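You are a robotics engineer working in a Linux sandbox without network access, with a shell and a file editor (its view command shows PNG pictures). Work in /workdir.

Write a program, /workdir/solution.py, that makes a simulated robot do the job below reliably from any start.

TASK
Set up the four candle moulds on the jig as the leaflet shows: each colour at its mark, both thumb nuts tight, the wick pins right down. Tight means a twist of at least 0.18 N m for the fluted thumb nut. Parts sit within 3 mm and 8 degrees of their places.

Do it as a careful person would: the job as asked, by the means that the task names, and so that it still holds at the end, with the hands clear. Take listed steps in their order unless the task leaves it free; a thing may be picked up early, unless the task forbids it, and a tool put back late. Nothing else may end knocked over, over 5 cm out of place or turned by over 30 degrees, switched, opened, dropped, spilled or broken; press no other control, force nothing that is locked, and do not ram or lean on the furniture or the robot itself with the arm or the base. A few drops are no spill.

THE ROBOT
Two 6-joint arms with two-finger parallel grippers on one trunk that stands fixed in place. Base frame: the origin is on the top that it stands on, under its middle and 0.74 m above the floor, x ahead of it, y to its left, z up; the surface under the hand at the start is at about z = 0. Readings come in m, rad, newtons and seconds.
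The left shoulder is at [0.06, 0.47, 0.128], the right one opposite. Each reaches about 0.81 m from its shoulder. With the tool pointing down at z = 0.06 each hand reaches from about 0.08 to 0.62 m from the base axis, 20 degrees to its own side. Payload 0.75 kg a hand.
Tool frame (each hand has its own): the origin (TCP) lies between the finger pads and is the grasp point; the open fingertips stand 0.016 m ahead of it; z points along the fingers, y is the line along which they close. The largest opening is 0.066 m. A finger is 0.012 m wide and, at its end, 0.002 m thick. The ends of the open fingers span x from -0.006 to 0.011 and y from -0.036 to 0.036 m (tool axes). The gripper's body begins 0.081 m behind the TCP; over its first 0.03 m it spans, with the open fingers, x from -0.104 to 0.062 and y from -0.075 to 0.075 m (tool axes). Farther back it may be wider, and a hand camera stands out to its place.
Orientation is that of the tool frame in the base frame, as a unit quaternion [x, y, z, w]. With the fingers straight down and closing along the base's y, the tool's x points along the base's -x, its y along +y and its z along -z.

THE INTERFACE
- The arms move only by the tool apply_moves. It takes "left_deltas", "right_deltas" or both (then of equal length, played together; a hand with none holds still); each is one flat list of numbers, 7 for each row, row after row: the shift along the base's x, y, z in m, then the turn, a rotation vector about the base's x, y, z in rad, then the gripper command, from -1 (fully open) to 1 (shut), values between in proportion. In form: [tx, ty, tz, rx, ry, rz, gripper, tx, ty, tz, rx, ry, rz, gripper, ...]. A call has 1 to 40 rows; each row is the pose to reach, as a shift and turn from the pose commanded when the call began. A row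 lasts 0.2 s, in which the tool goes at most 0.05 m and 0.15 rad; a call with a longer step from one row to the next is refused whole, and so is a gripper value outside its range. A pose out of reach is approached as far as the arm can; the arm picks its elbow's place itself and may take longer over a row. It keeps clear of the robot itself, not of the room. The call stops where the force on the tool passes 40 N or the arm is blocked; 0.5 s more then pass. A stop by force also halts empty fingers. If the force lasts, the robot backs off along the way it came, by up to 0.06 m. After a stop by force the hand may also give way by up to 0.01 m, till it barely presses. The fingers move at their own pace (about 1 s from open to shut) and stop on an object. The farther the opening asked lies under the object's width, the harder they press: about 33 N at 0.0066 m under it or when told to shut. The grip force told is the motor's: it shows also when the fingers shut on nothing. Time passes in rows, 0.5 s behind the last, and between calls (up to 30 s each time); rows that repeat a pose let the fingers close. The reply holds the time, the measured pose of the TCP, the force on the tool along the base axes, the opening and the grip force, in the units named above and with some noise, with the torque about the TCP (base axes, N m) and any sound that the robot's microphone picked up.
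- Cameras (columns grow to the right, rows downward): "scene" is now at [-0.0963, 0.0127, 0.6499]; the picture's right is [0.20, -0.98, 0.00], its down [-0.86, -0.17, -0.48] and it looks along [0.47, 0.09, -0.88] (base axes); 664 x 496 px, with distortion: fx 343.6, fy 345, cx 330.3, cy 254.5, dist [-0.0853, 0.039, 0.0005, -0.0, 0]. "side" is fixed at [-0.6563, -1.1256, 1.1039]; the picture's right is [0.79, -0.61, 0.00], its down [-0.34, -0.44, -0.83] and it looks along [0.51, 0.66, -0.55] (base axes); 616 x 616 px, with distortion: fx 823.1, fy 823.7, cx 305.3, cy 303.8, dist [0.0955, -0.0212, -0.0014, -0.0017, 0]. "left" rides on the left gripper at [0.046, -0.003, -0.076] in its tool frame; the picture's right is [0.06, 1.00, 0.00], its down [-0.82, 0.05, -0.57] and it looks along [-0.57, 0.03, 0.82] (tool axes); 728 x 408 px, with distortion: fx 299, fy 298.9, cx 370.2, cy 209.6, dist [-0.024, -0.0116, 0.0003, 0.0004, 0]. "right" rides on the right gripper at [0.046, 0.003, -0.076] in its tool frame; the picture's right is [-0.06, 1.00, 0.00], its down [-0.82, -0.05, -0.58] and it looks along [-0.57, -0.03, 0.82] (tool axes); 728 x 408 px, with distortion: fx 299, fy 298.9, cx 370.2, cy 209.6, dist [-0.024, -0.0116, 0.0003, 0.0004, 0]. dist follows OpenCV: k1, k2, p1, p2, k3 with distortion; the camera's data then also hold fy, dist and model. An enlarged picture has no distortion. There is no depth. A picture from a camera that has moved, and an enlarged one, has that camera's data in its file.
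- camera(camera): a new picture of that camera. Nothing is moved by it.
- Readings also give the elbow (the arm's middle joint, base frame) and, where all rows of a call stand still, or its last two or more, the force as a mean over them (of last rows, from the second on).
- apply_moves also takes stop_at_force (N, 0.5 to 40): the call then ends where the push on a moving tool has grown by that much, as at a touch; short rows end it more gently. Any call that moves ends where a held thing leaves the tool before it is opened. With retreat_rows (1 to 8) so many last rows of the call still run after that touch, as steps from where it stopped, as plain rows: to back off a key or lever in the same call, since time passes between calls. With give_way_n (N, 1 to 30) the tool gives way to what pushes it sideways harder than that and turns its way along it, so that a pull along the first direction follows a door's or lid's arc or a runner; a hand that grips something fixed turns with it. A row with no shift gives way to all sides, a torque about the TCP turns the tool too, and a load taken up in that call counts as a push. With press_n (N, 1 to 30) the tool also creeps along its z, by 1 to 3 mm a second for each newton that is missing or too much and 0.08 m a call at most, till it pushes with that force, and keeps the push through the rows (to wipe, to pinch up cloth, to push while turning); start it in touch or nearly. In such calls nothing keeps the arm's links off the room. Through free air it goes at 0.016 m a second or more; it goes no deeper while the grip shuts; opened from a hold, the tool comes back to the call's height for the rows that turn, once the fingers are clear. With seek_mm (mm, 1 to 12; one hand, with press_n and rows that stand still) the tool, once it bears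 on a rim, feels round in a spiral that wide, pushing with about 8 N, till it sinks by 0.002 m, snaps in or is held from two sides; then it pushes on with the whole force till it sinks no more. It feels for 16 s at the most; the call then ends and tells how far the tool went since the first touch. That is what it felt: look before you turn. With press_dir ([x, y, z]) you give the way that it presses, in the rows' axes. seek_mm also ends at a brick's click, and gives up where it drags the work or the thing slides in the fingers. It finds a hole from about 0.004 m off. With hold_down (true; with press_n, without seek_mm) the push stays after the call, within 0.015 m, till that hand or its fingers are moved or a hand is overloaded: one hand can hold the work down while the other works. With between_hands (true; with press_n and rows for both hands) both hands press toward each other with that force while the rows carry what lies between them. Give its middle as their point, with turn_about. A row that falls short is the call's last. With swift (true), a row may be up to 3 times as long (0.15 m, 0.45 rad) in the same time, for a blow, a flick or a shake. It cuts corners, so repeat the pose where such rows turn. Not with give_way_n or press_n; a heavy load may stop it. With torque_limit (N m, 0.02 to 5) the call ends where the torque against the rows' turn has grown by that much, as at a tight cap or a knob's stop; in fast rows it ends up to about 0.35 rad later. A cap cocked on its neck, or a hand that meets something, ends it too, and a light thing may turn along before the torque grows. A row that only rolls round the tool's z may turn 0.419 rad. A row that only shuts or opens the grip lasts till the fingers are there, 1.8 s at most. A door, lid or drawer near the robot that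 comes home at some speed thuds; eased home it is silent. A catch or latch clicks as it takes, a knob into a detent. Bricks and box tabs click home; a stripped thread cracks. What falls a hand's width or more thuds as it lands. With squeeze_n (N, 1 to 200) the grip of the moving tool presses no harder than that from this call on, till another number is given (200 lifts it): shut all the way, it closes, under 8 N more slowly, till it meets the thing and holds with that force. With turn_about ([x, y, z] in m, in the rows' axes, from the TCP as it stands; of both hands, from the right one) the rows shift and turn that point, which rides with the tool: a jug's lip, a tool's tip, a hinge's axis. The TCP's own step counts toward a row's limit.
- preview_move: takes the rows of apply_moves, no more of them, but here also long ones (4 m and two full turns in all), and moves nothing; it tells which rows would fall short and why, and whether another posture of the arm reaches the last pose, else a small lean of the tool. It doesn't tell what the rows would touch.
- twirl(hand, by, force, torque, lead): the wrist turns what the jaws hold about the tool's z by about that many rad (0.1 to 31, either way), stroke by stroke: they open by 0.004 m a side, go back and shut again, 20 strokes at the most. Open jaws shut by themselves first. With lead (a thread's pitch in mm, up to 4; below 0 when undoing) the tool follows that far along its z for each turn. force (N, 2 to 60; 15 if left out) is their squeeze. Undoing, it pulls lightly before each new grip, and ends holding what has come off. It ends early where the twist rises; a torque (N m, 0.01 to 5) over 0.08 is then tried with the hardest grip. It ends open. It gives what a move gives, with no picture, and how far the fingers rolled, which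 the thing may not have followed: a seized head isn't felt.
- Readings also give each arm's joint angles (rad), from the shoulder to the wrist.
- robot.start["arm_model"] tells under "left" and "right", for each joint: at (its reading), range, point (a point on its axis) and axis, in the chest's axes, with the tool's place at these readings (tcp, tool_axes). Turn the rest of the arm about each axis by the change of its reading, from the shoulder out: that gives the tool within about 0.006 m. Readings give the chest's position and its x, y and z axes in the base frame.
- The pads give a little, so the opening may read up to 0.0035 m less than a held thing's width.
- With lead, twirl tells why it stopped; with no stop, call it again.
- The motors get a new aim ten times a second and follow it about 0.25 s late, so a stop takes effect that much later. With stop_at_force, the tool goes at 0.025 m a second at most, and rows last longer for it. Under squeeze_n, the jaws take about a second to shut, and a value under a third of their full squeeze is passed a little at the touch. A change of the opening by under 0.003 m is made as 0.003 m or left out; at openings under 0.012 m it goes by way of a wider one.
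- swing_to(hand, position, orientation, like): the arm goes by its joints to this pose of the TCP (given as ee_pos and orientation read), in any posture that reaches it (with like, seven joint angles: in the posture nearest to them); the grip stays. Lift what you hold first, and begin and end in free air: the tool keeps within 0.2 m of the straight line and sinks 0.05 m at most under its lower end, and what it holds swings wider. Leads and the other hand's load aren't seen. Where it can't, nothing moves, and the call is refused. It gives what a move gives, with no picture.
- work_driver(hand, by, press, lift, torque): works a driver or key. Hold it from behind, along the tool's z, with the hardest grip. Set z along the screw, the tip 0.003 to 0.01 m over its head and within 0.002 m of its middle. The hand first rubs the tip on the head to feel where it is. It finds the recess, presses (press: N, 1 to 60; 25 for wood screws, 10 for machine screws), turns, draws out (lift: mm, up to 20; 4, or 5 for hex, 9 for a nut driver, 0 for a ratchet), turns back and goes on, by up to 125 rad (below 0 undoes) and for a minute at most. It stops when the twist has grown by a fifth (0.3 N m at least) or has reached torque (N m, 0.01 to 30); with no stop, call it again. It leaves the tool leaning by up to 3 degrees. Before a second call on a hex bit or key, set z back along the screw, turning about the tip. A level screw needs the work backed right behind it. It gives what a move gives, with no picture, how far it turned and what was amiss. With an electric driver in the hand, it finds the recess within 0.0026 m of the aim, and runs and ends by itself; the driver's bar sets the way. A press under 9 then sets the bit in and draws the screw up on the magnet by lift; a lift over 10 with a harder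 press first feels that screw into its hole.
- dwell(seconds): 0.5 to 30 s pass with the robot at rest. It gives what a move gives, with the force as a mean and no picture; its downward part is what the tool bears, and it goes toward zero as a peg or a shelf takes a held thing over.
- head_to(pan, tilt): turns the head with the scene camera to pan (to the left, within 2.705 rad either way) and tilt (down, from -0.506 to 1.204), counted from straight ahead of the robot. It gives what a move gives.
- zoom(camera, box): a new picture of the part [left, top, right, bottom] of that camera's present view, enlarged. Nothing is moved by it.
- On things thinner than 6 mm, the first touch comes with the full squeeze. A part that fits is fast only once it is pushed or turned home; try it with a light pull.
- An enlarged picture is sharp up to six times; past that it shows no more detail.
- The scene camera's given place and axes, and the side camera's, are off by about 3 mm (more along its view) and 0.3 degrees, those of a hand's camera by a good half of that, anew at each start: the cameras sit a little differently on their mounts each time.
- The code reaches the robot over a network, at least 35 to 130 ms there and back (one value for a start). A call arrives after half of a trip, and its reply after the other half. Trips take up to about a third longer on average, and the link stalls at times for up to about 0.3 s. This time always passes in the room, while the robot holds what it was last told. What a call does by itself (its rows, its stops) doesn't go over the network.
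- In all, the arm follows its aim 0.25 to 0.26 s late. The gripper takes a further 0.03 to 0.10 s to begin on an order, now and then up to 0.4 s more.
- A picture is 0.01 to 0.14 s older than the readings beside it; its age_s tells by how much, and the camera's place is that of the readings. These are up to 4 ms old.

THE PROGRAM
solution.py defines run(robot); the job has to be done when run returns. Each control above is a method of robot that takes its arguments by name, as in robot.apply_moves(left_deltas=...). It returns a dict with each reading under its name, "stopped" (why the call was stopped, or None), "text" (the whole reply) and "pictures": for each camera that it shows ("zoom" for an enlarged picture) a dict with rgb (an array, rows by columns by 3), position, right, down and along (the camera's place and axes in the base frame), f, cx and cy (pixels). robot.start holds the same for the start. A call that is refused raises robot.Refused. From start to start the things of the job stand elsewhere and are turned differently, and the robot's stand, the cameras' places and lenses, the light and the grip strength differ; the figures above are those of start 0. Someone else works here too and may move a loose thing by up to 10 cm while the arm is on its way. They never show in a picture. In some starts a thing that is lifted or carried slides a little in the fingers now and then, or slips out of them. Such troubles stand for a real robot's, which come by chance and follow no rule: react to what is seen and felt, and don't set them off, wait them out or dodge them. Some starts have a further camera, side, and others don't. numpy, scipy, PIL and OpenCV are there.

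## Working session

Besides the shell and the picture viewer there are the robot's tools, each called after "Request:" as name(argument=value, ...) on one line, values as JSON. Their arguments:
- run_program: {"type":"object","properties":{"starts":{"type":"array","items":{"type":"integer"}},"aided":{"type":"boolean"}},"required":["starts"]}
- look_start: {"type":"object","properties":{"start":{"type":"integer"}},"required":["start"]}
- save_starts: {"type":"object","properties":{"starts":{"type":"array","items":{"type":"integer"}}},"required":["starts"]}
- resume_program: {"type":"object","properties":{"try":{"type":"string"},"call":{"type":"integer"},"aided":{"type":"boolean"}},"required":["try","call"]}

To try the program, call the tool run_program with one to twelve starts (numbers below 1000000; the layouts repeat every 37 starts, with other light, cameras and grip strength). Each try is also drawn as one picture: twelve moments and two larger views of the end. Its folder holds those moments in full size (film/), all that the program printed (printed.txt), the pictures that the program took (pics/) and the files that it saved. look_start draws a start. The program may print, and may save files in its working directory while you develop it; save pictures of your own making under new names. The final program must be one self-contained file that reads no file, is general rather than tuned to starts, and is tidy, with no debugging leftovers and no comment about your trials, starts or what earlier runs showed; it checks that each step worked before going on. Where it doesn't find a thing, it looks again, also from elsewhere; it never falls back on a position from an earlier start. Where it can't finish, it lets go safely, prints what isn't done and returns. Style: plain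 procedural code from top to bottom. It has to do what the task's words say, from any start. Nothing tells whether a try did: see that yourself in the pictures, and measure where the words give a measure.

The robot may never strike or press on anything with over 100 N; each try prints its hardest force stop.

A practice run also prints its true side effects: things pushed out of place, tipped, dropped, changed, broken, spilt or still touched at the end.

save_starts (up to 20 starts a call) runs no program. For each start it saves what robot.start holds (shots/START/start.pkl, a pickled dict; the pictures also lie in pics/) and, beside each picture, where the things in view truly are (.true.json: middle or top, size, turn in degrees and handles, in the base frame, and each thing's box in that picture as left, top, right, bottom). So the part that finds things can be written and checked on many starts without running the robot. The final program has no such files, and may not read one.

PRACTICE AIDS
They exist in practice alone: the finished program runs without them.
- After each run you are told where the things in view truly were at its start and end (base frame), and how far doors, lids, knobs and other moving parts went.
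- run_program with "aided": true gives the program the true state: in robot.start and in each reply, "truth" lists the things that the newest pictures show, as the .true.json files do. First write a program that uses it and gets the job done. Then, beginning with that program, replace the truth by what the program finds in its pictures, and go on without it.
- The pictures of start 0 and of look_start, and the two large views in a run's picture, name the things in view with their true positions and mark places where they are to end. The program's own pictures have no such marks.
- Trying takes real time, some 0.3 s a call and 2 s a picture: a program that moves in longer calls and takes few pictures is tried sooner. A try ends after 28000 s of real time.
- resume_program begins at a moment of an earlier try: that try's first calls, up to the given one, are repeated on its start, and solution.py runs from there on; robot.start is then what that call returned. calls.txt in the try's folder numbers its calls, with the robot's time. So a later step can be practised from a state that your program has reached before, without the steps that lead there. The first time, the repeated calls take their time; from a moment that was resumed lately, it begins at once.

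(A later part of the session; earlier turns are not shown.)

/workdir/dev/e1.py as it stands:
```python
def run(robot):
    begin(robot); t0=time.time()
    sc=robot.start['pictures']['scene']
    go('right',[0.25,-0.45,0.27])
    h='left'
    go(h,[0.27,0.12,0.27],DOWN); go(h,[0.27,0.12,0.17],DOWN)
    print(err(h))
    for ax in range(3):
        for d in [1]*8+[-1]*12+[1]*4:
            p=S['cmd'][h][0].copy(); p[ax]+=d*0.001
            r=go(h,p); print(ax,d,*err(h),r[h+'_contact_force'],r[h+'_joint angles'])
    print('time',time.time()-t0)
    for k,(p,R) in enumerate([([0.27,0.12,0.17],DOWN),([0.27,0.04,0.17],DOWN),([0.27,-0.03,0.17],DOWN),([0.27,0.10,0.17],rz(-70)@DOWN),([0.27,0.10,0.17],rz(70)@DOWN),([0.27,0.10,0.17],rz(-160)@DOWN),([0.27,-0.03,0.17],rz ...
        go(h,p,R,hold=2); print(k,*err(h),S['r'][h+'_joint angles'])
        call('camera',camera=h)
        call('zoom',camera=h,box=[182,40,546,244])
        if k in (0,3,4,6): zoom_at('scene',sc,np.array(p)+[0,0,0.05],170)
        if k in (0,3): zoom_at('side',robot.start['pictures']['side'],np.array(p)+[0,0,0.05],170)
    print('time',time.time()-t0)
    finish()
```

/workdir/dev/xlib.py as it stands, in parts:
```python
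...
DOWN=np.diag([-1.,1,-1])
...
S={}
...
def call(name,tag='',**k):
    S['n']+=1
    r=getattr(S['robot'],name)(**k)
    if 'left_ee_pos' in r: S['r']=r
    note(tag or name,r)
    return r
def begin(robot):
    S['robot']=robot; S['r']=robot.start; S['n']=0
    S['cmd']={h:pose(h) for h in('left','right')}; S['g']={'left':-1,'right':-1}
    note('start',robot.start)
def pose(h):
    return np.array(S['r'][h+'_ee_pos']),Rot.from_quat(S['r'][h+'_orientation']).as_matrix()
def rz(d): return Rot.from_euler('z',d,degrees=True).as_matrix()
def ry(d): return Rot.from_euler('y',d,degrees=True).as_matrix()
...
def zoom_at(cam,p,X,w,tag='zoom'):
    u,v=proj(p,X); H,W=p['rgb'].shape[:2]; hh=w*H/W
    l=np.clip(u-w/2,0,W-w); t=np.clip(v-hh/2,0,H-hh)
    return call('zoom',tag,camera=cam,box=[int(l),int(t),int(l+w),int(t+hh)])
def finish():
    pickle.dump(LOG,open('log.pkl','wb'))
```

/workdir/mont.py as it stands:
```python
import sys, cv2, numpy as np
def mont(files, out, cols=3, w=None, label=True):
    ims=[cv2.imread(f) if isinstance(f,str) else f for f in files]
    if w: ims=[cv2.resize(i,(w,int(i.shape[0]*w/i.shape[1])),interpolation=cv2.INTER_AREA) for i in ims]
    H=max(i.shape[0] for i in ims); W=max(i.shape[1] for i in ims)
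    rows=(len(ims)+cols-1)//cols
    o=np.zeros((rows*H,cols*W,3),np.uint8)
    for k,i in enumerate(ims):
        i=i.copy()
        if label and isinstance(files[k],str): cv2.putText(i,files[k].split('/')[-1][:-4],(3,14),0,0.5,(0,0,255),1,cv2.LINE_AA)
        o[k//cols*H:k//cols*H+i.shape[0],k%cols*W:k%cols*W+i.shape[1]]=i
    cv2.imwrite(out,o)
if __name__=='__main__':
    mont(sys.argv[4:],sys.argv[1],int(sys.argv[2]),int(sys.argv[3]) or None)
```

```bash
cd /workdir; ls runs; cat runs/003*/printed.txt; ls runs/003*/ runs/003*/pics | grep -v json
```

```text
002_start0
003_start0
(array([-0.8,  0.1,  1.3]), array([ 0.1146, -0.2292, -0.1146]))
0 1 [-1.6  0.4 -0.3] [ 0.1146 -0.2292 -0.1146] [-2.0, 1.8, 1.0] [1.031, 0.175, 0.0, 1.543, -0.003, 1.424, 1.03]
0 1 [-2.3  0.6 -0.4] [ 0.1146 -0.2292 -0.1146] [-1.2, 1.6, 0.8] [1.031, 0.175, 0.0, 1.543, -0.003, 1.424, 1.03]
0 1 [-2.1  1.3 -0.5] [ 0.1146 -0.2292  0.1146] [-3.0, 2.9, 0.6] [1.028, 0.175, 0.0, 1.543, -0.003, 1.424, 1.03]
0 1 [-2.1  2.  -0.5] [ 0.1146 -0.2292  0.1146] [-3.0, 2.7, 0.2] [1.026, 0.175, 0.0, 1.543, -0.003, 1.424, 1.026]
0 1 [-3.   2.  -0.5] [ 0.1146 -0.2292  0.1146] [-4.6, 5.0, -1.0] [1.026, 0.175, 0.0, 1.543, -0.003, 1.424, 1.026]
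0 1 [-3.2  2.2 -0.4] [ 0.1146 -0.2292  0.1146] [-5.3, 6.6, -2.4] [1.023, 0.175, 0.0, 1.543, -0.003, 1.424, 1.025]
0 1 [-3.4  2.6 -0.5] [ 0.1146 -0.2292  0.1146] [-6.3, 9.1, -4.1] [1.021, 0.176, 0.0, 1.541, -0.003, 1.424, 1.023]
0 1 [-3.5  2.7 -1.1] [ 0.1146 -0.2292  0.1146] [-8.2, 11.1, -4.6] [1.019, 0.178, 0.0, 1.539, -0.003, 1.424, 1.021]
0 -1 [-2.2  2.3 -0.6] [ 0.     -0.2292  0.1146] [-6.5, 11.2, -5.2] [1.019, 0.178, 0.0, 1.538, -0.003, 1.424, 1.021]
0 -1 [-1.1  2.1 -0.2] [ 0.     -0.2292  0.1146] [-3.7, 5.2, -1.3] [1.019, 0.178, 0.0, 1.538, -0.003, 1.424, 1.021]
0 -1 [-0.1  2.  -0.2] [ 0.     -0.2292  0.1146] [-1.2, 1.2, 0.9] [1.019, 0.178, 0.0, 1.538, -0.003, 1.424, 1.021]
0 -1 [ 0.2  1.6 -0.1] [ 0.     -0.2292  0.    ] [1.2, -1.1, 2.3] [1.021, 0.178, 0.0, 1.538, -0.003, 1.424, 1.021]
0 -1 [ 0.3  1.  -0.5] [ 0.1146 -0.2292  0.    ] [2.6, -1.6, 3.8] [1.025, 0.178, 0.0, 1.538, -0.003, 1.424, 1.025]
0 -1 [-0.6  0.4 -0.8] [ 0.1146 -0.2292  0.    ] [3.6, -3.3, 3.9] [1.028, 0.178, 0.0, 1.539, -0.003, 1.424, 1.028]
0 -1 [ 0.1  0.3 -1. ] [ 0.1146 -0.2292  0.    ] [3.3, -5.1, 3.6] [1.03, 0.178, 0.0, 1.539, -0.003, 1.424, 1.03]
0 -1 [ 0.6  0.  -1.2] [ 0.2292 -0.2292  0.    ] [4.8, -4.4, 3.5] [1.031, 0.178, 0.0, 1.539, -0.003, 1.424, 1.031]
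0 -1 [ 1.1 -0.1 -1.4] [ 0.2292 -0.1146  0.    ] [3.9, -5.8, 3.9] [1.031, 0.178, 0.0, 1.541, -0.003, 1.424, 1.031]
0 -1 [ 0.7 -0.2 -2.2] [ 0.3438 -0.1146  0.    ] [4.3, -6.4, 4.8] [1.035, 0.178, 0.0, 1.543, -0.003, 1.424, 1.035]
0 -1 [ 0.9  0.7 -3.6] [0.573  0.1146 0.    ] [5.4, -8.0, 3.4] [1.035, 0.178, 0.0, 1.548, -0.003, 1.424, 1.035]
0 -1 [ 0.6  0.5 -3.8] [0.573  0.1146 0.    ] [5.7, -8.0, 3.8] [1.038, 0.178, 0.0, 1.55, -0.003, 1.424, 1.038]
0 1 [-0.5  0.5 -3.9] [0.573  0.1146 0.    ] [4.3, -7.6, 2.8] [1.038, 0.178, 0.0, 1.55, -0.003, 1.424, 1.038]
0 1 [-1.6  0.6 -4. ] [0.573  0.1146 0.    ] [2.5, -6.3, 1.8] [1.038, 0.178, 0.0, 1.552, -0.003, 1.424, 1.038]
0 1 [-2.1  0.9 -4. ] [0.573  0.1146 0.1146] [-0.4, 0.8, -0.2] [1.037, 0.178, 0.0, 1.552, -0.003, 1.424, 1.038]
0 1 [-2.5  1.3 -3.9] [0.573  0.1146 0.1146] [-0.3, 0.0, 0.4] [1.037, 0.178, 0.0, 1.552, -0.003, 1.422, 1.037]
1 1 [-1.6  0.4 -4. ] [0.573  0.1146 0.1146] [1.3, -4.8, 1.8] [1.033, 0.178, 0.0, 1.552, -0.003, 1.422, 1.035]
1 1 [-1.6 -0.2 -4.3] [0.573  0.1146 0.1146] [5.3, -9.5, 3.8] [1.033, 0.178, 0.0, 1.552, -0.003, 1.422, 1.035]
1 1 [-1.6 -1.1 -4.4] [0.6875 0.1146 0.1146] [4.1, -8.6, 3.8] [1.033, 0.178, 0.0, 1.553, -0.003, 1.422, 1.035]
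1 1 [-0.9 -0.5 -5.2] [0.8021 0.2292 0.1146] [5.4, -9.5, 3.7] [1.03, 0.176, 0.0, 1.555, -0.003, 1.422, 1.031]
1 1 [-0.9 -1.3 -5.3] [0.8021 0.2292 0.1146] [4.8, -10.8, 2.5] [1.03, 0.176, 0.0, 1.557, -0.003, 1.422, 1.031]
1 1 [-0.9 -1.  -7.7] [1.0313 0.3438 0.1146] [6.1, -11.4, 2.8] [1.028, 0.176, 0.0, 1.564, -0.003, 1.419, 1.03]
1 1 [-1.1 -1.  -8.7] [1.0313 0.4584 0.1146] [7.2, -12.1, 2.4] [1.028, 0.176, 0.0, 1.567, -0.003, 1.419, 1.028]
1 1 [-1.2 -1.4 -9.1] [1.2604 0.4583 0.1146] [7.6, -13.3, 1.5] [1.026, 0.176, 0.0, 1.571, -0.003, 1.419, 1.028]
1 -1 [-1.2 -0.2 -9.1] [1.2604 0.4583 0.1146] [5.0, -9.0, 1.3] [1.026, 0.176, 0.0, 1.573, -0.003, 1.417, 1.028]
1 -1 [-1.3  0.8 -9. ] [1.1459 0.4583 0.1146] [3.3, -6.3, 0.5] [1.026, 0.175, 0.0, 1.573, -0.003, 1.417, 1.028]
1 -1 [-1.3  1.8 -8.9] [1.1459 0.4583 0.1146] [0.1, -1.0, -3.1] [1.026, 0.175, 0.0, 1.573, -0.003, 1.417, 1.028]
1 -1 [-1.6  2.5 -8.7] [1.1459 0.3438 0.1146] [-0.4, 2.3, -4.5] [1.026, 0.175, 0.0, 1.571, -0.003, 1.417, 1.028]
1 -1 [-1.6  2.5 -7.6] [1.0313 0.3438 0.    ] [-2.5, 6.3, -5.6] [1.03, 0.175, 0.0, 1.567, -0.003, 1.417, 1.03]
1 -1 [-2.   2.3 -6.9] [0.9167 0.3438 0.    ] [-3.1, 6.1, -5.3] [1.03, 0.175, 0.0, 1.566, -0.003, 1.417, 1.031]
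1 -1 [-1.3  2.2 -4.9] [0.573  0.1146 0.    ] [-4.6, 7.2, -5.9] [1.031, 0.175, 0.0, 1.559, -0.003, 1.417, 1.031]
1 -1 [-1.3  2.7 -4.4] [0.4584 0.     0.    ] [-5.0, 8.2, -5.5] [1.031, 0.175, 0.0, 1.557, -0.003, 1.419, 1.031]
1 -1 [-1.3  2.4 -2.4] [ 0.3438 -0.1146  0.    ] [-5.7, 10.2, -4.8] [1.033, 0.175, 0.0, 1.55, -0.003, 1.422, 1.033]
1 -1 [-1.5  3.1 -2.2] [ 0.3438 -0.1146  0.    ] [-3.5, 8.1, -3.5] [1.033, 0.175, 0.0, 1.55, -0.003, 1.422, 1.035]
1 -1 [-1.6  3.2 -1.4] [ 0.2292 -0.2292  0.    ] [-5.4, 10.3, -4.6] [1.035, 0.175, 0.0, 1.546, -0.003, 1.422, 1.035]
1 -1 [-1.6  3.2 -0.5] [ 0.     -0.2292  0.    ] [-6.6, 11.5, -4.9] [1.037, 0.175, 0.0, 1.543, -0.003, 1.422, 1.037]
1 1 [-1.5  2.1 -0.3] [ 0.     -0.2292  0.    ] [-5.0, 8.9, -3.1] [1.037, 0.175, 0.0, 1.543, -0.003, 1.422, 1.037]
1 1 [-1.4  1.  -0.2] [ 0.     -0.2292  0.    ] [-4.1, 3.6, -1.3] [1.037, 0.175, 0.0, 1.541, -0.003, 1.422, 1.037]
1 1 [-1.4  0.1 -0.2] [ 0.     -0.2292  0.    ] [-0.7, -0.5, 1.1] [1.037, 0.175, 0.0, 1.541, -0.003, 1.422, 1.037]
1 1 [-1.3 -0.8 -0.3] [ 0.1146 -0.2292  0.    ] [3.1, -4.1, 2.5] [1.037, 0.176, 0.0, 1.541, -0.003, 1.424, 1.037]
2 1 [-1.3 -0.6 -1.5] [ 0.1146 -0.2292  0.1146] [1.8, -4.3, 2.3] [1.037, 0.176, 0.0, 1.543, -0.003, 1.424, 1.037]
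2 1 [-1.6  0.3 -2.6] [ 0.2292 -0.1146  0.1146] [-1.7, 2.7, -2.1] [1.035, 0.176, 0.0, 1.543, -0.003, 1.426, 1.037]
2 1 [-1.9  0.8 -3.5] [0.4584 0.     0.1146] [-4.1, 6.9, -3.7] [1.035, 0.176, 0.0, 1.543, -0.003, 1.429, 1.037]
2 1 [-2.2  0.9 -4.3] [0.4584 0.     0.1146] [-3.1, 4.7, -4.3] [1.035, 0.176, 0.0, 1.541, -0.003, 1.433, 1.037]
2 1 [-2.1  0.8 -5.2] [0.4584 0.     0.1146] [-3.0, 5.6, -3.3] [1.035, 0.176, 0.0, 1.541, -0.003, 1.433, 1.037]
2 1 [-2.3  1.3 -6. ] [0.573  0.1146 0.1146] [-3.2, 5.9, -4.3] [1.035, 0.176, 0.0, 1.541, -0.003, 1.436, 1.037]
2 1 [-2.4  1.3 -6.1] [0.6875 0.1146 0.1146] [-3.6, 6.6, -6.2] [1.035, 0.176, 0.0, 1.538, -0.003, 1.44, 1.037]
2 1 [-2.2  1.3 -5.8] [0.6875 0.1146 0.1146] [-3.1, 7.6, -6.6] [1.035, 0.176, 0.0, 1.534, -0.003, 1.443, 1.037]
2 -1 [-2.2  1.2 -4.6] [0.573  0.1146 0.1146] [-2.4, 5.2, -2.5] [1.035, 0.175, 0.0, 1.532, -0.003, 1.443, 1.037]
2 -1 [-2.   0.9 -3.5] [0.573  0.     0.1146] [1.6, -2.6, 2.6] [1.035, 0.175, 0.0, 1.532, -0.003, 1.443, 1.037]
2 -1 [-1.8  0.4 -2.8] [0.3438 0.     0.1146] [2.0, -3.4, 3.4] [1.035, 0.175, 0.0, 1.532, -0.003, 1.44, 1.037]
2 -1 [-1.8  0.4 -1.9] [0.3438 0.     0.1146] [1.2, -2.0, 2.6] [1.035, 0.175, 0.0, 1.532, -0.003, 1.44, 1.037]
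2 -1 [-1.6  0.1 -1.3] [ 0.3438 -0.1146  0.1146] [3.8, -6.3, 4.5] [1.035, 0.175, 0.0, 1.534, -0.003, 1.436, 1.037]
2 -1 [-1.3  0.1 -0.3] [ 0.3438 -0.1146  0.1146] [2.9, -4.8, 4.6] [1.035, 0.175, 0.0, 1.536, -0.003, 1.435, 1.037]
2 -1 [-1.2 -0.1 -0.1] [ 0.2292 -0.2292  0.1146] [2.8, -5.9, 5.6] [1.035, 0.175, 0.0, 1.538, -0.003, 1.431, 1.037]
2 -1 [-1.2 -0.2 -0.1] [ 0.1146 -0.2292  0.1146] [2.7, -5.2, 5.2] [1.035, 0.175, 0.0, 1.541, -0.003, 1.426, 1.037]
2 -1 [-1.1 -0.3  0.3] [ 0.1146 -0.2292  0.1146] [2.1, -5.2, 4.9] [1.035, 0.175, 0.0, 1.543, -0.003, 1.424, 1.037]
2 -1 [-1.  -0.4  0.8] [ 0.1146 -0.2292  0.1146] [2.4, -5.3, 4.5] [1.035, 0.176, 0.0, 1.545, -0.003, 1.421, 1.037]
2 -1 [-1.  -0.2  1.4] [ 0.     -0.3438  0.1146] [3.9, -4.9, 4.2] [1.035, 0.176, 0.0, 1.545, -0.003, 1.419, 1.037]
2 -1 [-0.9 -0.5  1.6] [ 0.     -0.3438  0.1146] [2.3, -5.7, 5.6] [1.035, 0.176, 0.0, 1.548, -0.003, 1.415, 1.037]
2 1 [-1.  -0.4  0.4] [ 0.     -0.3438  0.1146] [1.1, -2.0, 2.8] [1.035, 0.176, 0.0, 1.548, -0.003, 1.415, 1.037]
2 1 [-1.  -0.3 -0.8] [ 0.     -0.3438  0.1146] [0.2, -1.1, 1.7] [1.035, 0.176, 0.0, 1.55, -0.003, 1.415, 1.037]
2 1 [-1.1 -0.2 -1.8] [ 0.1146 -0.2292  0.1146] [-0.6, 1.6, -1.6] [1.035, 0.176, 0.0, 1.55, -0.003, 1.415, 1.037]
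2 1 [-1.1  0.4 -2.6] [ 0.2292 -0.2292  0.1146] [-1.4, 1.9, -1.3] [1.035, 0.176, 0.0, 1.55, -0.003, 1.419, 1.037]
time 139.68976974487305
0 [-1.1  0.4 -2.6] [ 0.2292 -0.2292  0.1146] [1.035, 0.176, 0.0, 1.548, -0.003, 1.419, 1.037]
1 [-2.5  1.3 -0.1] [ 0.     -0.3438  0.    ] [1.122, 0.417, 0.0, 1.182, -0.003, 1.541, 1.122]
2 [-1.9 -0.3 -0.4] [ 0.2292 -0.2292 -0.1146] [1.178, 0.754, 0.0, 0.602, -0.003, 1.785, 1.175]
3 [  0.3  -1.1 -11.7] [1.1731 1.276  0.1098] [1.051, 0.264, 0.0, 1.454, 0.009, 1.454, -0.171]
4 [ -1.1   2.  -10.4] [2.3744 0.4039 0.0497] [1.061, 0.258, 0.0, 1.459, -0.014, 1.463, 2.285]
5 [-1.4  2.4 -6.2] [  1.3655   2.4162 -85.6483] [1.059, 0.258, 0.0, 1.445, -0.009, 1.48, 3.056]
6 [ -0.5 132.3  -6.2] [  15.6189  -38.7524 -170.2817] [1.052, 0.258, 0.0, 1.445, 0.0, 1.48, 3.056]
7 [70.1  2.4 -5.8] [-22.5946  14.723  113.3139] [1.051, 0.258, 0.0, 1.445, 0.0, 1.48, 3.058]
8 [70.   2.7 -0.7] [ 12.5071 -28.343  112.5605] [0.826, 0.442, 0.0, 1.114, -0.367, 1.864, 1.028]
time 212.06708478927612
runs/003_start0/:
calls.txt
film
film.png
log.pkl
pics
printed.txt
solution.py

runs/003_start0/pics:
000_left.png
000_right.png
000_scene.png
000_side.png
089_left.png
090_zoom.png
091_zoom.png
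093_zoom.png
095_left.png
096_zoom.png
098_left.png
099_zoom.png
102_left.png
103_zoom.png
104_zoom.png
105_zoom.png
108_left.png
109_zoom.png
110_zoom.png
112_left.png
113_zoom.png
115_left.png
116_zoom.png
117_zoom.png
119_left.png
120_zoom.png
123_left.png
124_zoom.png
```

```bash
cd /workdir; P=runs/003_start0/pics; python3 mont.py pics/a.png 3 0 $P/089_left.png $P/090_zoom.png $P/091_zoom.png $P/093_zoom.png $P/102_left.png $P/103_zoom.png $P/104_zoom.png $P/105_zoom.png $P/110_zoom.png; cat runs/003*/calls.txt | tail -32; cat $P/090_zoom.json
```

```text
77 68.1 s camera
78 68.3 s zoom
79 68.4 s zoom
80 68.5 s zoom
81 70.0 s apply_moves
82 70.1 s camera
83 70.2 s zoom
84 71.7 s apply_moves
85 71.8 s camera
86 72.0 s zoom
87 74.8 s apply_moves
88 75.0 s camera
89 75.1 s zoom
90 75.2 s zoom
91 75.3 s zoom
92 80.0 s apply_moves
93 80.1 s camera
94 80.3 s zoom
95 80.4 s zoom
96 82.5 s apply_moves
97 82.6 s camera
98 82.7 s zoom
99 83.6 s apply_moves
100 83.7 s camera
101 83.9 s zoom
102 84.0 s zoom
103 84.8 s apply_moves
104 85.0 s camera
105 85.1 s zoom
106 88.8 s apply_moves
107 88.9 s camera
108 89.0 s zoom
{"position": [0.2218, 0.1184, 0.2435], "right": [-0.062, 0.9981, 0.0048], "down": [0.8144, 0.0478, 0.5783], "along": [0.5769, 0.0398, -0.8159], "f": 583.8, "cx": 377.2, "cy": 340.3, "age_s": 0.108}
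```

View /workdir/pics/a.png

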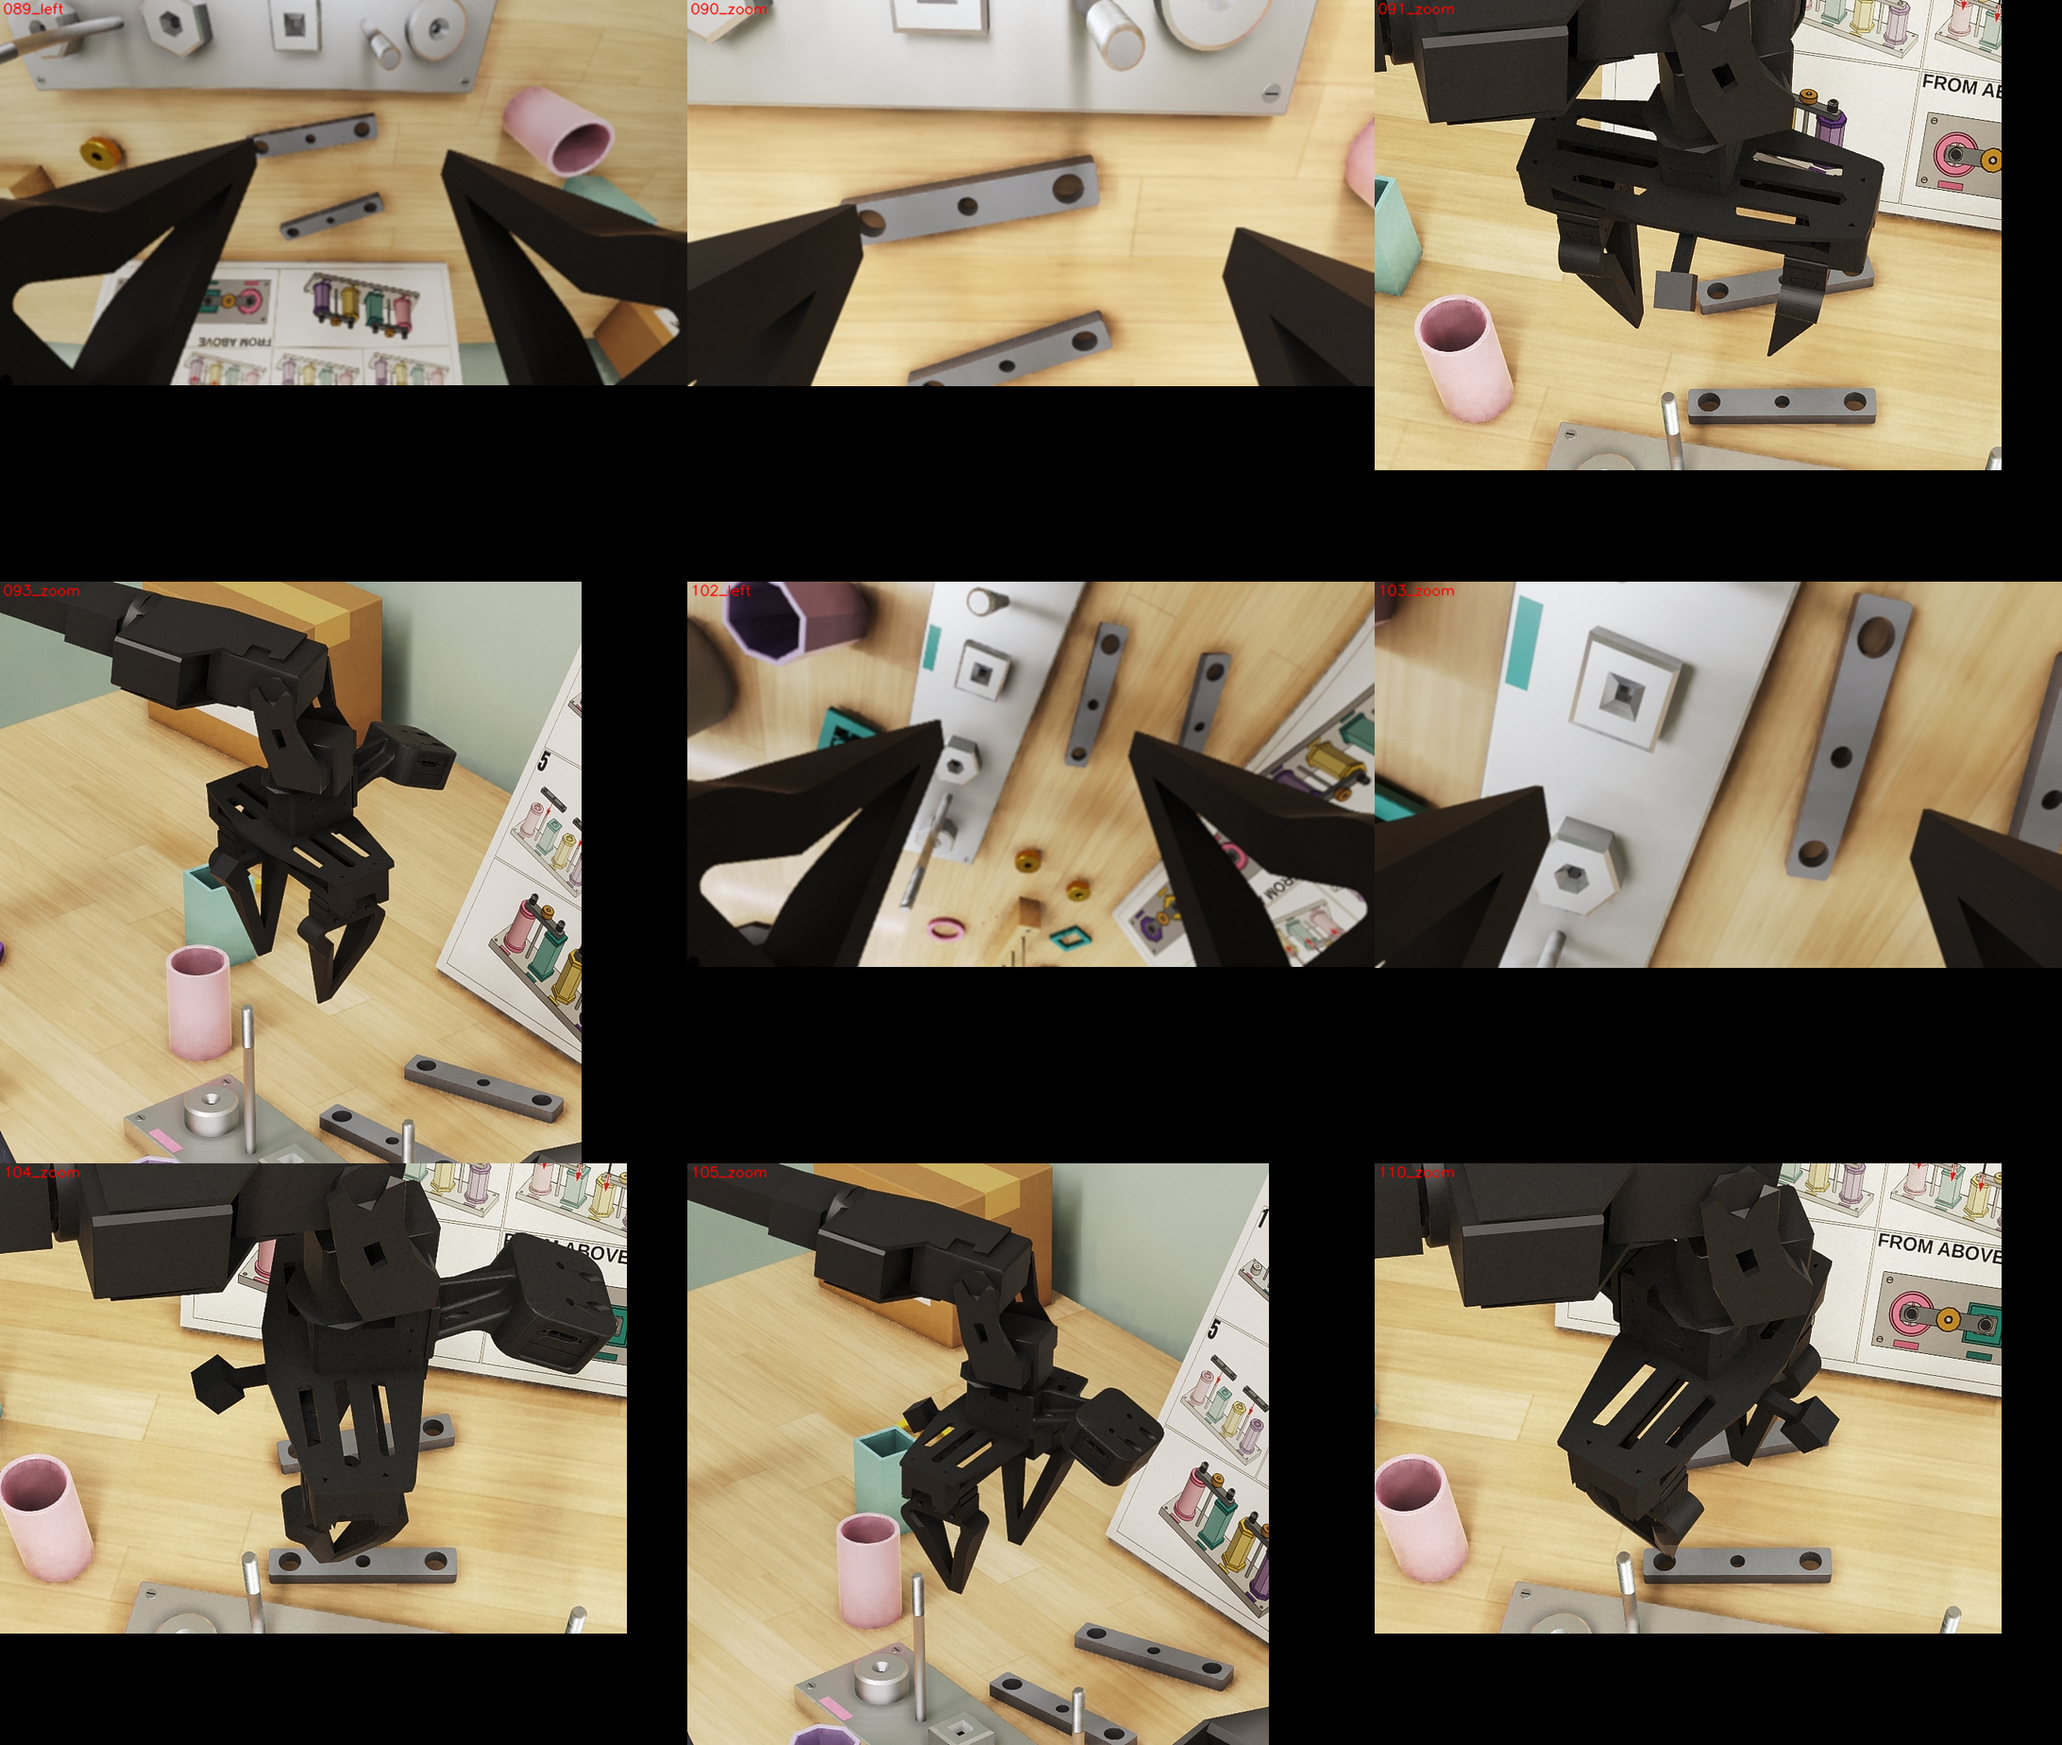

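```bash
cd /workdir; cat > dev/kin.py <<'EOF'
import numpy as np
from scipy.spatial.transform import Rotation as Rot
np.set_printoptions(precision=4, suppress=True, linewidth=200)
UP, FORE, TOOL, BEND = 0.30594, 0.300, 0.1997, 0.1974
SH={'left':np.array([0.06,0.47,0.128]),'right':np.array([0.06,-0.47,0.128])}
def Rz(a): c,s=np.cos(a),np.sin(a); return np.array([[c,-s,0],[s,c,0],[0,0,1.]])
def Ry(a): c,s=np.cos(a),np.sin(a); return np.array([[c,0,s],[0,1.,0],[-s,0,c]])
def Rx(a): c,s=np.cos(a),np.sin(a); return np.array([[1.,0,0],[0,c,-s],[0,s,c]])
def joints(h,r):
    q=np.array(r[h+'_joint angles'])[[0,1,3,4,5,6]]
    return q*([-1,1,1,-1,1,-1] if h=='left' else 1)
def fk(h,q,jac=False):
    A=Rz(q[0]); B=A@Ry(q[1]+q[2]); C=B@Rz(q[3]); D=C@Ry(q[4]); E=D@Rz(q[5])
    s=SH[h]; e=s+A@Ry(q[1]+BEND)[:,2]*UP; w=e+B[:,2]*FORE; p=w+E[:,2]*TOOL
    if not jac: return p,E
    ax=np.array([[0,0,1.],A[:,1],A[:,1],B[:,2],C[:,1],E[:,2]]); pt=np.array([s,s,e,w,w,w])
    return p,E,np.vstack([np.cross(ax,p-pt).T,ax.T])
def ik(h,p,R,q6=0):
    w=p-R[:,2]*TOOL-SH[h]; a=np.arctan2(w[1],w[0]); r=np.hypot(w[0],w[1]); d=np.linalg.norm(w)
    c=(d*d-UP*UP-FORE*FORE)/(2*UP*FORE); el=np.arccos(np.clip(c,-1,1))
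    s=np.arctan2(r,w[2])-np.arctan2(FORE*np.sin(el),UP+FORE*np.cos(el))
    M=(Rz(a)@Ry(s+el)).T@R
    t=np.arctan2(M[2,1],-M[2,0])
    return np.array([a,s-BEND,el+BEND,np.arctan2(M[1,2],M[0,2]),np.arccos(M[2,2]),t])
EOF
cat > dev/a1.py <<'EOF'
from kin import *
import pickle
L=pickle.load(open('/workdir/runs/003_start0/log.pkl','rb'))
h='left'; E=[];X=[];T=[]
for d in L[:78]:
    if h+'_ee_pos' not in d: continue
    q=joints(h,d); p,R,J=fk(h,q,True)
    Rr=Rot.from_quat(d[h+'_orientation']).as_matrix(); pr=np.array(d[h+'_ee_pos'])
    E.append(np.r_[(pr-p)*1000,np.degrees(Rot.from_matrix(Rr@R.T).as_rotvec())])
    qc=ik(h,*d['cmd'][h]); X.append(qc-q); T.append(J.T@np.r_[d[h+'_contact_force'],d[h+'_torque']])
E=np.array(E);X=np.array(X);T=np.array(T)
print(E.mean(0),E.std(0))
for i in range(6):
    A=np.c_[X[3:,i],np.ones(len(X)-3)]; k=np.linalg.lstsq(A,T[3:,i],rcond=None)[0]
    print(i,k,np.std(A@k-T[3:,i]),X[:,i].min(),X[:,i].max(),T[:,i].min(),T[:,i].max())
import matplotlib; matplotlib.use('Agg'); import matplotlib.pyplot as plt
f,a=plt.subplots(6,2,figsize=(16,14))
Q=np.array([joints(h,d) for d in L[3:76]]); C=np.array([ik(h,*d['cmd'][h]) for d in L[3:76]])
for i in range(6):
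    a[i,0].plot(Q[:,i],'.-'); a[i,0].plot(C[:,i],'.-'); a[i,1].plot(T[3:,i],'.-')
plt.tight_layout(); plt.savefig('/workdir/pics/a.png',dpi=80)
EOF
cd dev; python3 a1.py
```

```text
[-0.1299  0.4137  0.2197  0.0135 -0.0745  0.0322] [0.2401 0.2231 0.3338 0.0583 0.0503 0.0379]
0 [-55.5721   0.1716] 0.25797542087099284 -0.0017031866615133673 0.006623173475687416 -0.6711673938692169 0.7356009503771365
1 [ 9.0559 -0.0493] 1.0232830933356014 -0.02365823359856581 0.014614787812359031 -1.7232824836717577 2.020155296707156
2 [-364.9259   -2.7311] 0.9631168983964764 -0.021356577096359297 0.0036467690881802906 -4.09912057224669 4.596301988823622
3 [ 0.0001 -0.0306] 0.1464518685621195 -0.003 0.00178604996757468 -0.344482992016193 0.3534465590332576
4 [315.2627  -1.1433] 0.7942543514324484 -0.0029581006390828612 0.010334442873793481 -2.850795550804469 2.629938344365181
5 [-7.1216  0.0251] 0.019059318685111615 -0.0017031866615133673 0.008428651934444087 -0.059961874834091454 0.05947628773538844Traceback (most recent call last):
  File "/workdir/dev/a1.py", line 16, in <module>
    import matplotlib; matplotlib.use('Agg'); import matplotlib.pyplot as plt
    ^^^^^^^^^^^^^^^^^
ModuleNotFoundError: No module named 'matplotlib'
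```

```bash
cd /workdir/dev; cat > a1.py <<'EOF'
from kin import *
import pickle
L=pickle.load(open('/workdir/runs/003_start0/log.pkl','rb'))
h='left'; X=[];F=[];Q=[];C=[]
for d in L[3:76]:
    q=ik(h,np.array(d[h+'_ee_pos'])-[-.00013,.0004,.0002],Rot.from_quat(d[h+'_orientation']).as_matrix()); q=joints(h,d); p,R,J=fk(h,q,True)
    qc=ik(h,d['cmd'][h][0]-[-.00013,.0004,.0002],d['cmd'][h][1]); X.append(qc-q); F.append(np.r_[d[h+'_contact_force'],d[h+'_torque']]); Q.append(q);C.append(qc)
X=np.array(X);F=np.array(F);Q=np.array(Q);C=np.array(C)
np.set_printoptions(precision=1,linewidth=220)
for i in range(0,73,2): print(((C[i]-C[0])*1000).round(1),(X[i]*1000).round(1),F[i,:3],(F[i,3:]*100))
np.set_printoptions(precision=2,linewidth=220)
A=np.c_[X,np.ones(len(X))]
K=np.linalg.lstsq(A,F,rcond=None)[0]; print(K.T, (A@K-F).std(0)); print(J); print(J.T@K[:6].T)
EOF
python3 a1.py
```

```text
[0. 0. 0. 0. 0. 0.] [ 2.4  1.4  1.3 -3.  -3.1 -0.6] [ 3.3 -5.4  5. ] [22. 15.  0.]
[ 4.2  3.4 -4.7  0.   1.3  4.2] [ 4.6  4.8 -8.5 -3.   3.2  3.6] [-1.2  1.6  0.8] [12. 11.  0.]
[ 8.4  6.9 -9.5  0.   2.6  8.4] [  3.7   8.3 -13.2  -3.    4.5   3.7] [-3.   2.7  0.2] [10.  8.  1.]
[ 12.5  10.4 -14.3   0.    4.   12.5] [  4.9  11.8 -18.1  -3.    5.9   6.9] [-5.3  6.6 -2.4] [0. 2. 6.]
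[ 16.6  13.9 -19.2   0.    5.3  16.6] [  5.   12.3 -18.9  -3.    7.2   7. ] [-8.2 11.1 -4.6] [-10.  -6.   0.]
[ 12.5  10.4 -14.3   0.    4.   12.5] [  0.9   8.8 -13.1  -3.    5.9   2.9] [-3.7  5.2 -1.3] [-8. -4.  0.]
[ 8.4  6.9 -9.5  0.   2.6  8.4] [-1.3  5.3 -8.2 -3.   4.5 -1.3] [ 1.2 -1.1  2.3] [ 4.  5. -3.]
[ 4.2  3.4 -4.7  0.   1.3  4.2] [ 1.6  1.8 -4.5 -3.   3.2  1.6] [ 3.6 -3.3  3.9] [14. 10. -3.]
[0. 0. 0. 0. 0. 0.] [ 0.4 -1.6  0.3 -3.   1.9  0.4] [ 4.8 -4.4  3.5] [ 8.  7. -2.]
[-4.2 -3.4  4.7  0.  -1.3 -4.2] [ 0.2 -5.   0.9 -3.   0.6  0.2] [ 4.3 -6.4  4.8] [28. 16.  1.]
[-8.4 -6.8  9.3  0.  -2.5 -8.4] [-1.  -8.4 -1.4 -3.  -0.6 -1. ] [ 5.7 -8.   3.8] [16. 11. -1.]
[-4.2 -3.4  4.7  0.  -1.3 -4.2] [ 3.2 -5.  -8.1 -3.   0.6  3.2] [ 2.5 -6.3  1.8] [18. 13.  1.]
[0. 0. 0. 0. 0. 0.] [  6.4  -1.6 -12.7  -3.    3.9   6.4] [-0.3  0.   0.4] [8. 8. 4.]
[ 2.5 -5.7  7.8  0.  -2.1  2.5] [ 4.9 -7.3 -4.9 -3.   1.8  6.9] [ 5.3 -9.5  3.8] [25. 13.  2.]
[  5.1 -11.4  15.6   0.   -4.2   5.1] [  4.5 -10.9  -0.2  -3.   -0.3   5.5] [ 5.4 -9.5  3.7] [22. 14.  3.]
[  7.6 -17.   23.3   0.   -6.3   7.6] [  5.  -16.6  -1.5  -3.    0.7   7. ] [  6.1 -11.4   2.8] [27. 17.  4.]
[ 10.2 -22.6  30.9   0.   -8.3  10.2] [  5.6 -22.2  -0.8  -3.   -1.4   7.6] [  7.6 -13.3   1.5] [16. 12.  2.]
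[  7.6 -17.   23.3   0.   -6.3   7.6] [  3.  -15.6 -10.5  -3.    2.7   5. ] [ 3.3 -6.3  0.5] [20. 19.  0.]
[  5.1 -11.4  15.6   0.   -4.2   5.1] [  0.5  -9.9 -16.2  -3.    4.7   2.5] [-0.4  2.3 -4.5] [-1. -3. -6.]
[ 2.5 -5.7  7.8  0.  -2.1  2.5] [  1.9  -4.3 -18.9  -3.    6.8   2.9] [-3.1  6.1 -5.3] [-5. -2. -2.]
[0. 0. 0. 0. 0. 0.] [  0.4   1.4 -17.7  -3.    6.9   0.4] [-5.   8.2 -5.5] [-30. -16.  -5.]
[-2.5  5.7 -7.9  0.   2.2 -2.5] [ -0.1   7.1 -18.6  -3.    6.1   1.9] [-3.5  8.1 -3.5] [-11.  -6.  -2.]
[ -5.   11.4 -15.8   0.    4.4  -5. ] [  1.4  12.8 -19.5  -3.    8.3   1.4] [-6.6 11.5 -4.9] [-23. -11.   1.]
[-2.5  5.7 -7.9  0.   2.2 -2.5] [ 3.9  7.1 -9.6 -3.   6.1  3.9] [-4.1  3.6 -1.3] [-23. -13.   2.]
[0. 0. 0. 0. 0. 0.] [ 6.4  0.4 -1.7 -3.   1.9  6.4] [ 3.1 -4.1  2.5] [-7. -3.  1.]
[ 0.  -0.9 -5.4  0.   6.4  0. ] [ 4.4 -0.5 -9.2 -3.   6.3  6.4] [-1.7  2.7 -2.1] [-27. -14.   2.]
[  0.   -1.9 -10.9   0.   12.8   0. ] [  4.4  -1.4 -12.6  -3.    5.7   6.4] [-3.1  4.7 -4.3] [-26. -13.   2.]
[  0.   -2.7 -16.4   0.   19.2   0. ] [  4.4  -2.3 -18.2  -3.    9.1   6.4] [-3.2  5.9 -4.3] [-27. -16.   1.]
[  0.   -3.5 -22.    0.   25.6   0. ] [  4.4  -3.1 -16.8  -3.    8.5   6.4] [-3.1  7.6 -6.6] [-27. -15.  -3.]
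[  0.   -2.7 -16.4   0.   19.2   0. ] [ 4.4 -1.3 -9.2 -3.   2.1  6.4] [ 1.6 -2.6  2.6] [30. 15.  3.]
[  0.   -1.9 -10.9   0.   12.8   0. ] [ 4.4 -0.4 -3.6 -3.  -1.3  6.4] [ 1.2 -2.   2.6] [24. 12.  1.]
[ 0.  -0.9 -5.4  0.   6.4  0. ] [ 4.4  0.5 -2.2 -3.  -2.7  6.4] [ 2.9 -4.8  4.6] [26. 20.  4.]
[0. 0. 0. 0. 0. 0.] [ 4.4  1.4 -1.7 -3.  -0.1  6.4] [ 2.7 -5.2  5.2] [27. 13.  4.]
[ 0.   1.   5.4  0.  -6.4  0. ] [ 4.4  1.4 -0.4 -3.  -1.5  6.4] [ 2.4 -5.3  4.5] [30. 18.  0.]
[  0.    2.   10.7   0.  -12.7   0. ] [ 4.4  2.4  2.  -3.  -1.8  6.4] [ 2.3 -5.7  5.6] [26. 20.  5.]
[ 0.   1.   5.4  0.  -6.4  0. ] [ 4.4  1.4 -5.4 -3.   4.5  6.4] [ 0.2 -1.1  1.7] [-2. -4.  1.]
[0. 0. 0. 0. 0. 0.] [  4.4   0.4 -10.7  -3.    6.9   6.4] [-1.4  1.9 -1.3] [-29. -16.   2.]
[[-171.46 -207.48  351.12   -0.01 -151.49   13.89    3.94]
 [ -17.64  310.8  -529.77    0.02  422.28  -38.51   -5.82]
 [-103.39   83.08  387.72   -0.01 -343.92   76.91    4.75]
 [ -22.24   -0.66   -4.78   -0.    -62.92   18.2     0.19]
 [  -2.36   -1.05   -3.6    -0.    -38.14    0.45    0.13]
 [   0.85    0.79    0.46    0.     -2.03    6.78   -0.01]] [1.11 1.93 1.24 0.09 0.06 0.02]
[[ 0.35  0.02 -0.13  0.17 -0.1  -0.  ]
 [ 0.21 -0.03  0.21  0.1   0.17  0.  ]
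 [-0.   -0.41 -0.3   0.    0.    0.  ]
 [ 0.    0.86  0.86  0.5   0.86  0.  ]
 [ 0.    0.51  0.51 -0.85  0.51  0.  ]
 [ 1.    0.    0.   -0.15  0.   -1.  ]]
[[ -62.83   -7.03   12.89   -0.     32.98    3.62]
 [  18.98  -49.42 -139.25    0.     49.43  -13.89]
 [  28.05   66.16 -276.8     0.01  136.51  -16.76]
 [ -40.3    -3.44    7.07   -0.     17.58    6.27]
 [  -5.96   73.48 -132.45    0.     14.15    7.93]
 [  -0.88   -0.79   -0.48   -0.      1.81   -6.77]]
```

```bash
cd /workdir/dev; cat > cam.py <<'EOF'
import json, numpy as np, cv2
np.set_printoptions(precision=4, suppress=True, linewidth=200)
def load(f):
    p=json.load(open(f+'.json'))
    for k in('position','right','down','along','dist'):
        if k in p: p[k]=np.array(p[k],float)
    p['rgb']=cv2.imread(f+'.png')[:,:,::-1].copy()
    return p
def ray(p,u,v):
    if 'dist' in p:
        x,y=cv2.undistortPoints(np.array([[[u,v]]],float),np.array([[p['f'],0,p['cx']],[0,p['fy'],p['cy']],[0,0,1]]),p['dist'])[0,0]
    else: x,y=(u-p['cx'])/p['f'],(v-p['cy'])/p['f']
    d=x*p['right']+y*p['down']+p['along']; return d/np.linalg.norm(d)
def onz(p,u,v,z):
    d=ray(p,u,v); return p['position']+d*(z-p['position'][2])/d[2]
def tri(*a):
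    A=np.zeros((3,3)); b=np.zeros(3)
    for p,u,v in a:
        d=ray(p,u,v); M=np.eye(3)-np.outer(d,d); A+=M; b+=M@p['position']
    return np.linalg.solve(A,b)
EOF
python3 -c "
from cam import *
a=load('../runs/002_start0/pics/010_zoom'); b=load('../runs/002_start0/pics/011_zoom')
for n,p,u,v,z in [('farleft',a,124,139,.012),('nearleft',a,50,370,.012),('nearleft bottom',a,57,395,0),('screw',a,140,161,.012),('screw',a,79,351,.012),('stud',a,345,298,.012),('studtop',a,320,95,.118),('round',a,203,244,.03),('sq',a,484,287,.03),('pink',a,135,355,.012),('pink',a,228,371,.012),('pink',a,223,394,.012),('pink',a,129,378,.012),('teal',a,415,406,.012),('teal',a,505,446,.012),
 ('hex',b,825-664,267,.03),('oct',b,1117-664,318,.03),('stud',b,963-664,322,.012),('studtop',b,1020-664,131,.118),('screw',b,1220-664,263,.012),('screw',b,1204-664,468,.012),('corner',b,1248-664,246,.012),('yel',b,755-664,382,.012),('pur',b,1143-664,475,.012)]:
    print(n,onz(p,u,v,z)*1000)
"
```

```text
farleft [290.2182 218.228   12.    ]
nearleft [201.4181 217.3953  12.    ]
nearleft bottom [198.7594 216.4381   0.    ]
screw [282.8206 210.6121  12.    ]
screw [209.7775 210.3109  12.    ]
stud [245.1561 131.7096  12.    ]
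studtop [251.1207 133.8151 118.    ]
round [245.8612 177.0023  30.    ]
sq [247.9078  86.4518  30.    ]
pink [211.8687 192.4479  12.    ]
pink [212.0883 162.0159  12.    ]
pink [203.8664 161.507   12.    ]
pink [203.5551 192.0814  12.    ]
teal [211.5541 101.307   12.    ]
teal [203.4334  70.8852  12.    ]
hex [246.471    9.3823  30.    ]
oct [246.3603 -81.6434  30.    ]
stud [245.3355 -36.597   12.    ]
studtop [250.7957 -36.7672 118.    ]
screw [ 282.7062 -115.1332   12.    ]
screw [ 209.7509 -115.0897   12.    ]
corner [ 290.765 -123.588   12.   ]
yel [211.6518  24.6774  12.    ]
pur [203.7649 -96.9402  12.    ]
```

```bash
cd /workdir; cat > dev/xmove.py <<'EOF'
def goq(h,q1,g=None,hold=0,tag='goq'):
    p0,R0=S['cmd'][h]; q0=S.setdefault('q',{}).get(h)
    q0=ik(h,p0,R0)
    if g is not None: S['g'][h]=g
    n=1
    while True:
        P=[fk(h,q0+(q1-q0)*i/n) for i in range(n+1)]
        if all(np.linalg.norm(a[0]-b[0])<0.047 and Rot.from_matrix(a[1]@b[1].T).magnitude()<0.145 for a,b in zip(P,P[1:])): break
        n+=1
    P=P[1:]+[P[-1]]*hold
    while P:
        p0,R0=S['cmd'][h]; part=P[:18]; P=P[18:]
        rows=[list(p-p0)+list(Rot.from_matrix(R@R0.T).as_rotvec())+[S['g'][h]] for p,R in part]
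        S['cmd'][h]=part[-1]
        r=call('apply_moves',tag,**{h+'_deltas':[float(v) for x in rows for v in x]})
        if r['stopped']: print('STOP',r['stopped'])
    return r
def att(phi,beta=0): return rz(phi)@ry(-beta)@DOWN
def gop(h,p,phi,beta=0,**k):
    q=ik(h,np.array(p,float),att(phi,beta))
    if q[2]<0.35 or q[1]>1.2 or q[4]>2.19 or abs(q[5])>3.0: print('skip',h,p,phi,beta,q); return None
    return goq(h,q,**k)
EOF
cat > dev/e2.py <<'EOF'
def run(robot):
    begin(robot); t0=time.time()
    T=robot.start['truth']; T=T['things'] if isinstance(T,dict) else T
    pins=[t['centre'] for t in T if t['name']=='wick pin']
    J=np.array([pins[0][0]-0.13,max(p[1] for p in pins)+0.25,0]); print(J)
    gop('left',[0.27,0.47,0.3],0); gop('right',[0.27,-0.47,0.3],0)
    sc=call('camera',camera='scene')['pictures']['scene']
    sd=robot.start['pictures']['side']
    for y in(0.11,0,-0.11):
        zoom_at('scene',sc,J+[0,y,0.05],110)
    if abs(sd['position'][0])<0.62:
        for y in(0.11,-0.11): zoom_at('side',sd,J+[0,y,0.06],170)
        for t in T:
            if 'cap' in t['name'] or t['centre']==pins[1]:
                zoom_at('side',sd,t['centre'],103 if 'cap' in t['name'] else 160); zoom_at('scene',sc,t['centre'],80)
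        zoom_at('side',sd,J+[0.13,-0.1,0.01],130)
    for h,s in(('left',1),('right',-1)):
        for (dx,y,z,phi,b) in[(0,0.2,0.25,-90,0),(0,0.13,0.17,-90,0),(0,0.06,0.17,-90,15),(0,0.05,0.17,-180,0),(-0.05,0.1,0.17,0,0),(0,0.1,0.17,70,-10),(-0.12,0.12,0.15,-30,10),(0,0.3,0.2,-90,0)]:
            if gop(h,J+[dx,s*y,z],s*phi,b,hold=1) is None: continue
            call('camera',camera=h)
        gop(h,[0.27,s*0.47,0.3],0)
    print('time',time.time()-t0,t0)
    finish()
EOF
cat dev/xlib.py dev/kin.py dev/xmove.py dev/e2.py > solution.py
```

```text
(no output)
```

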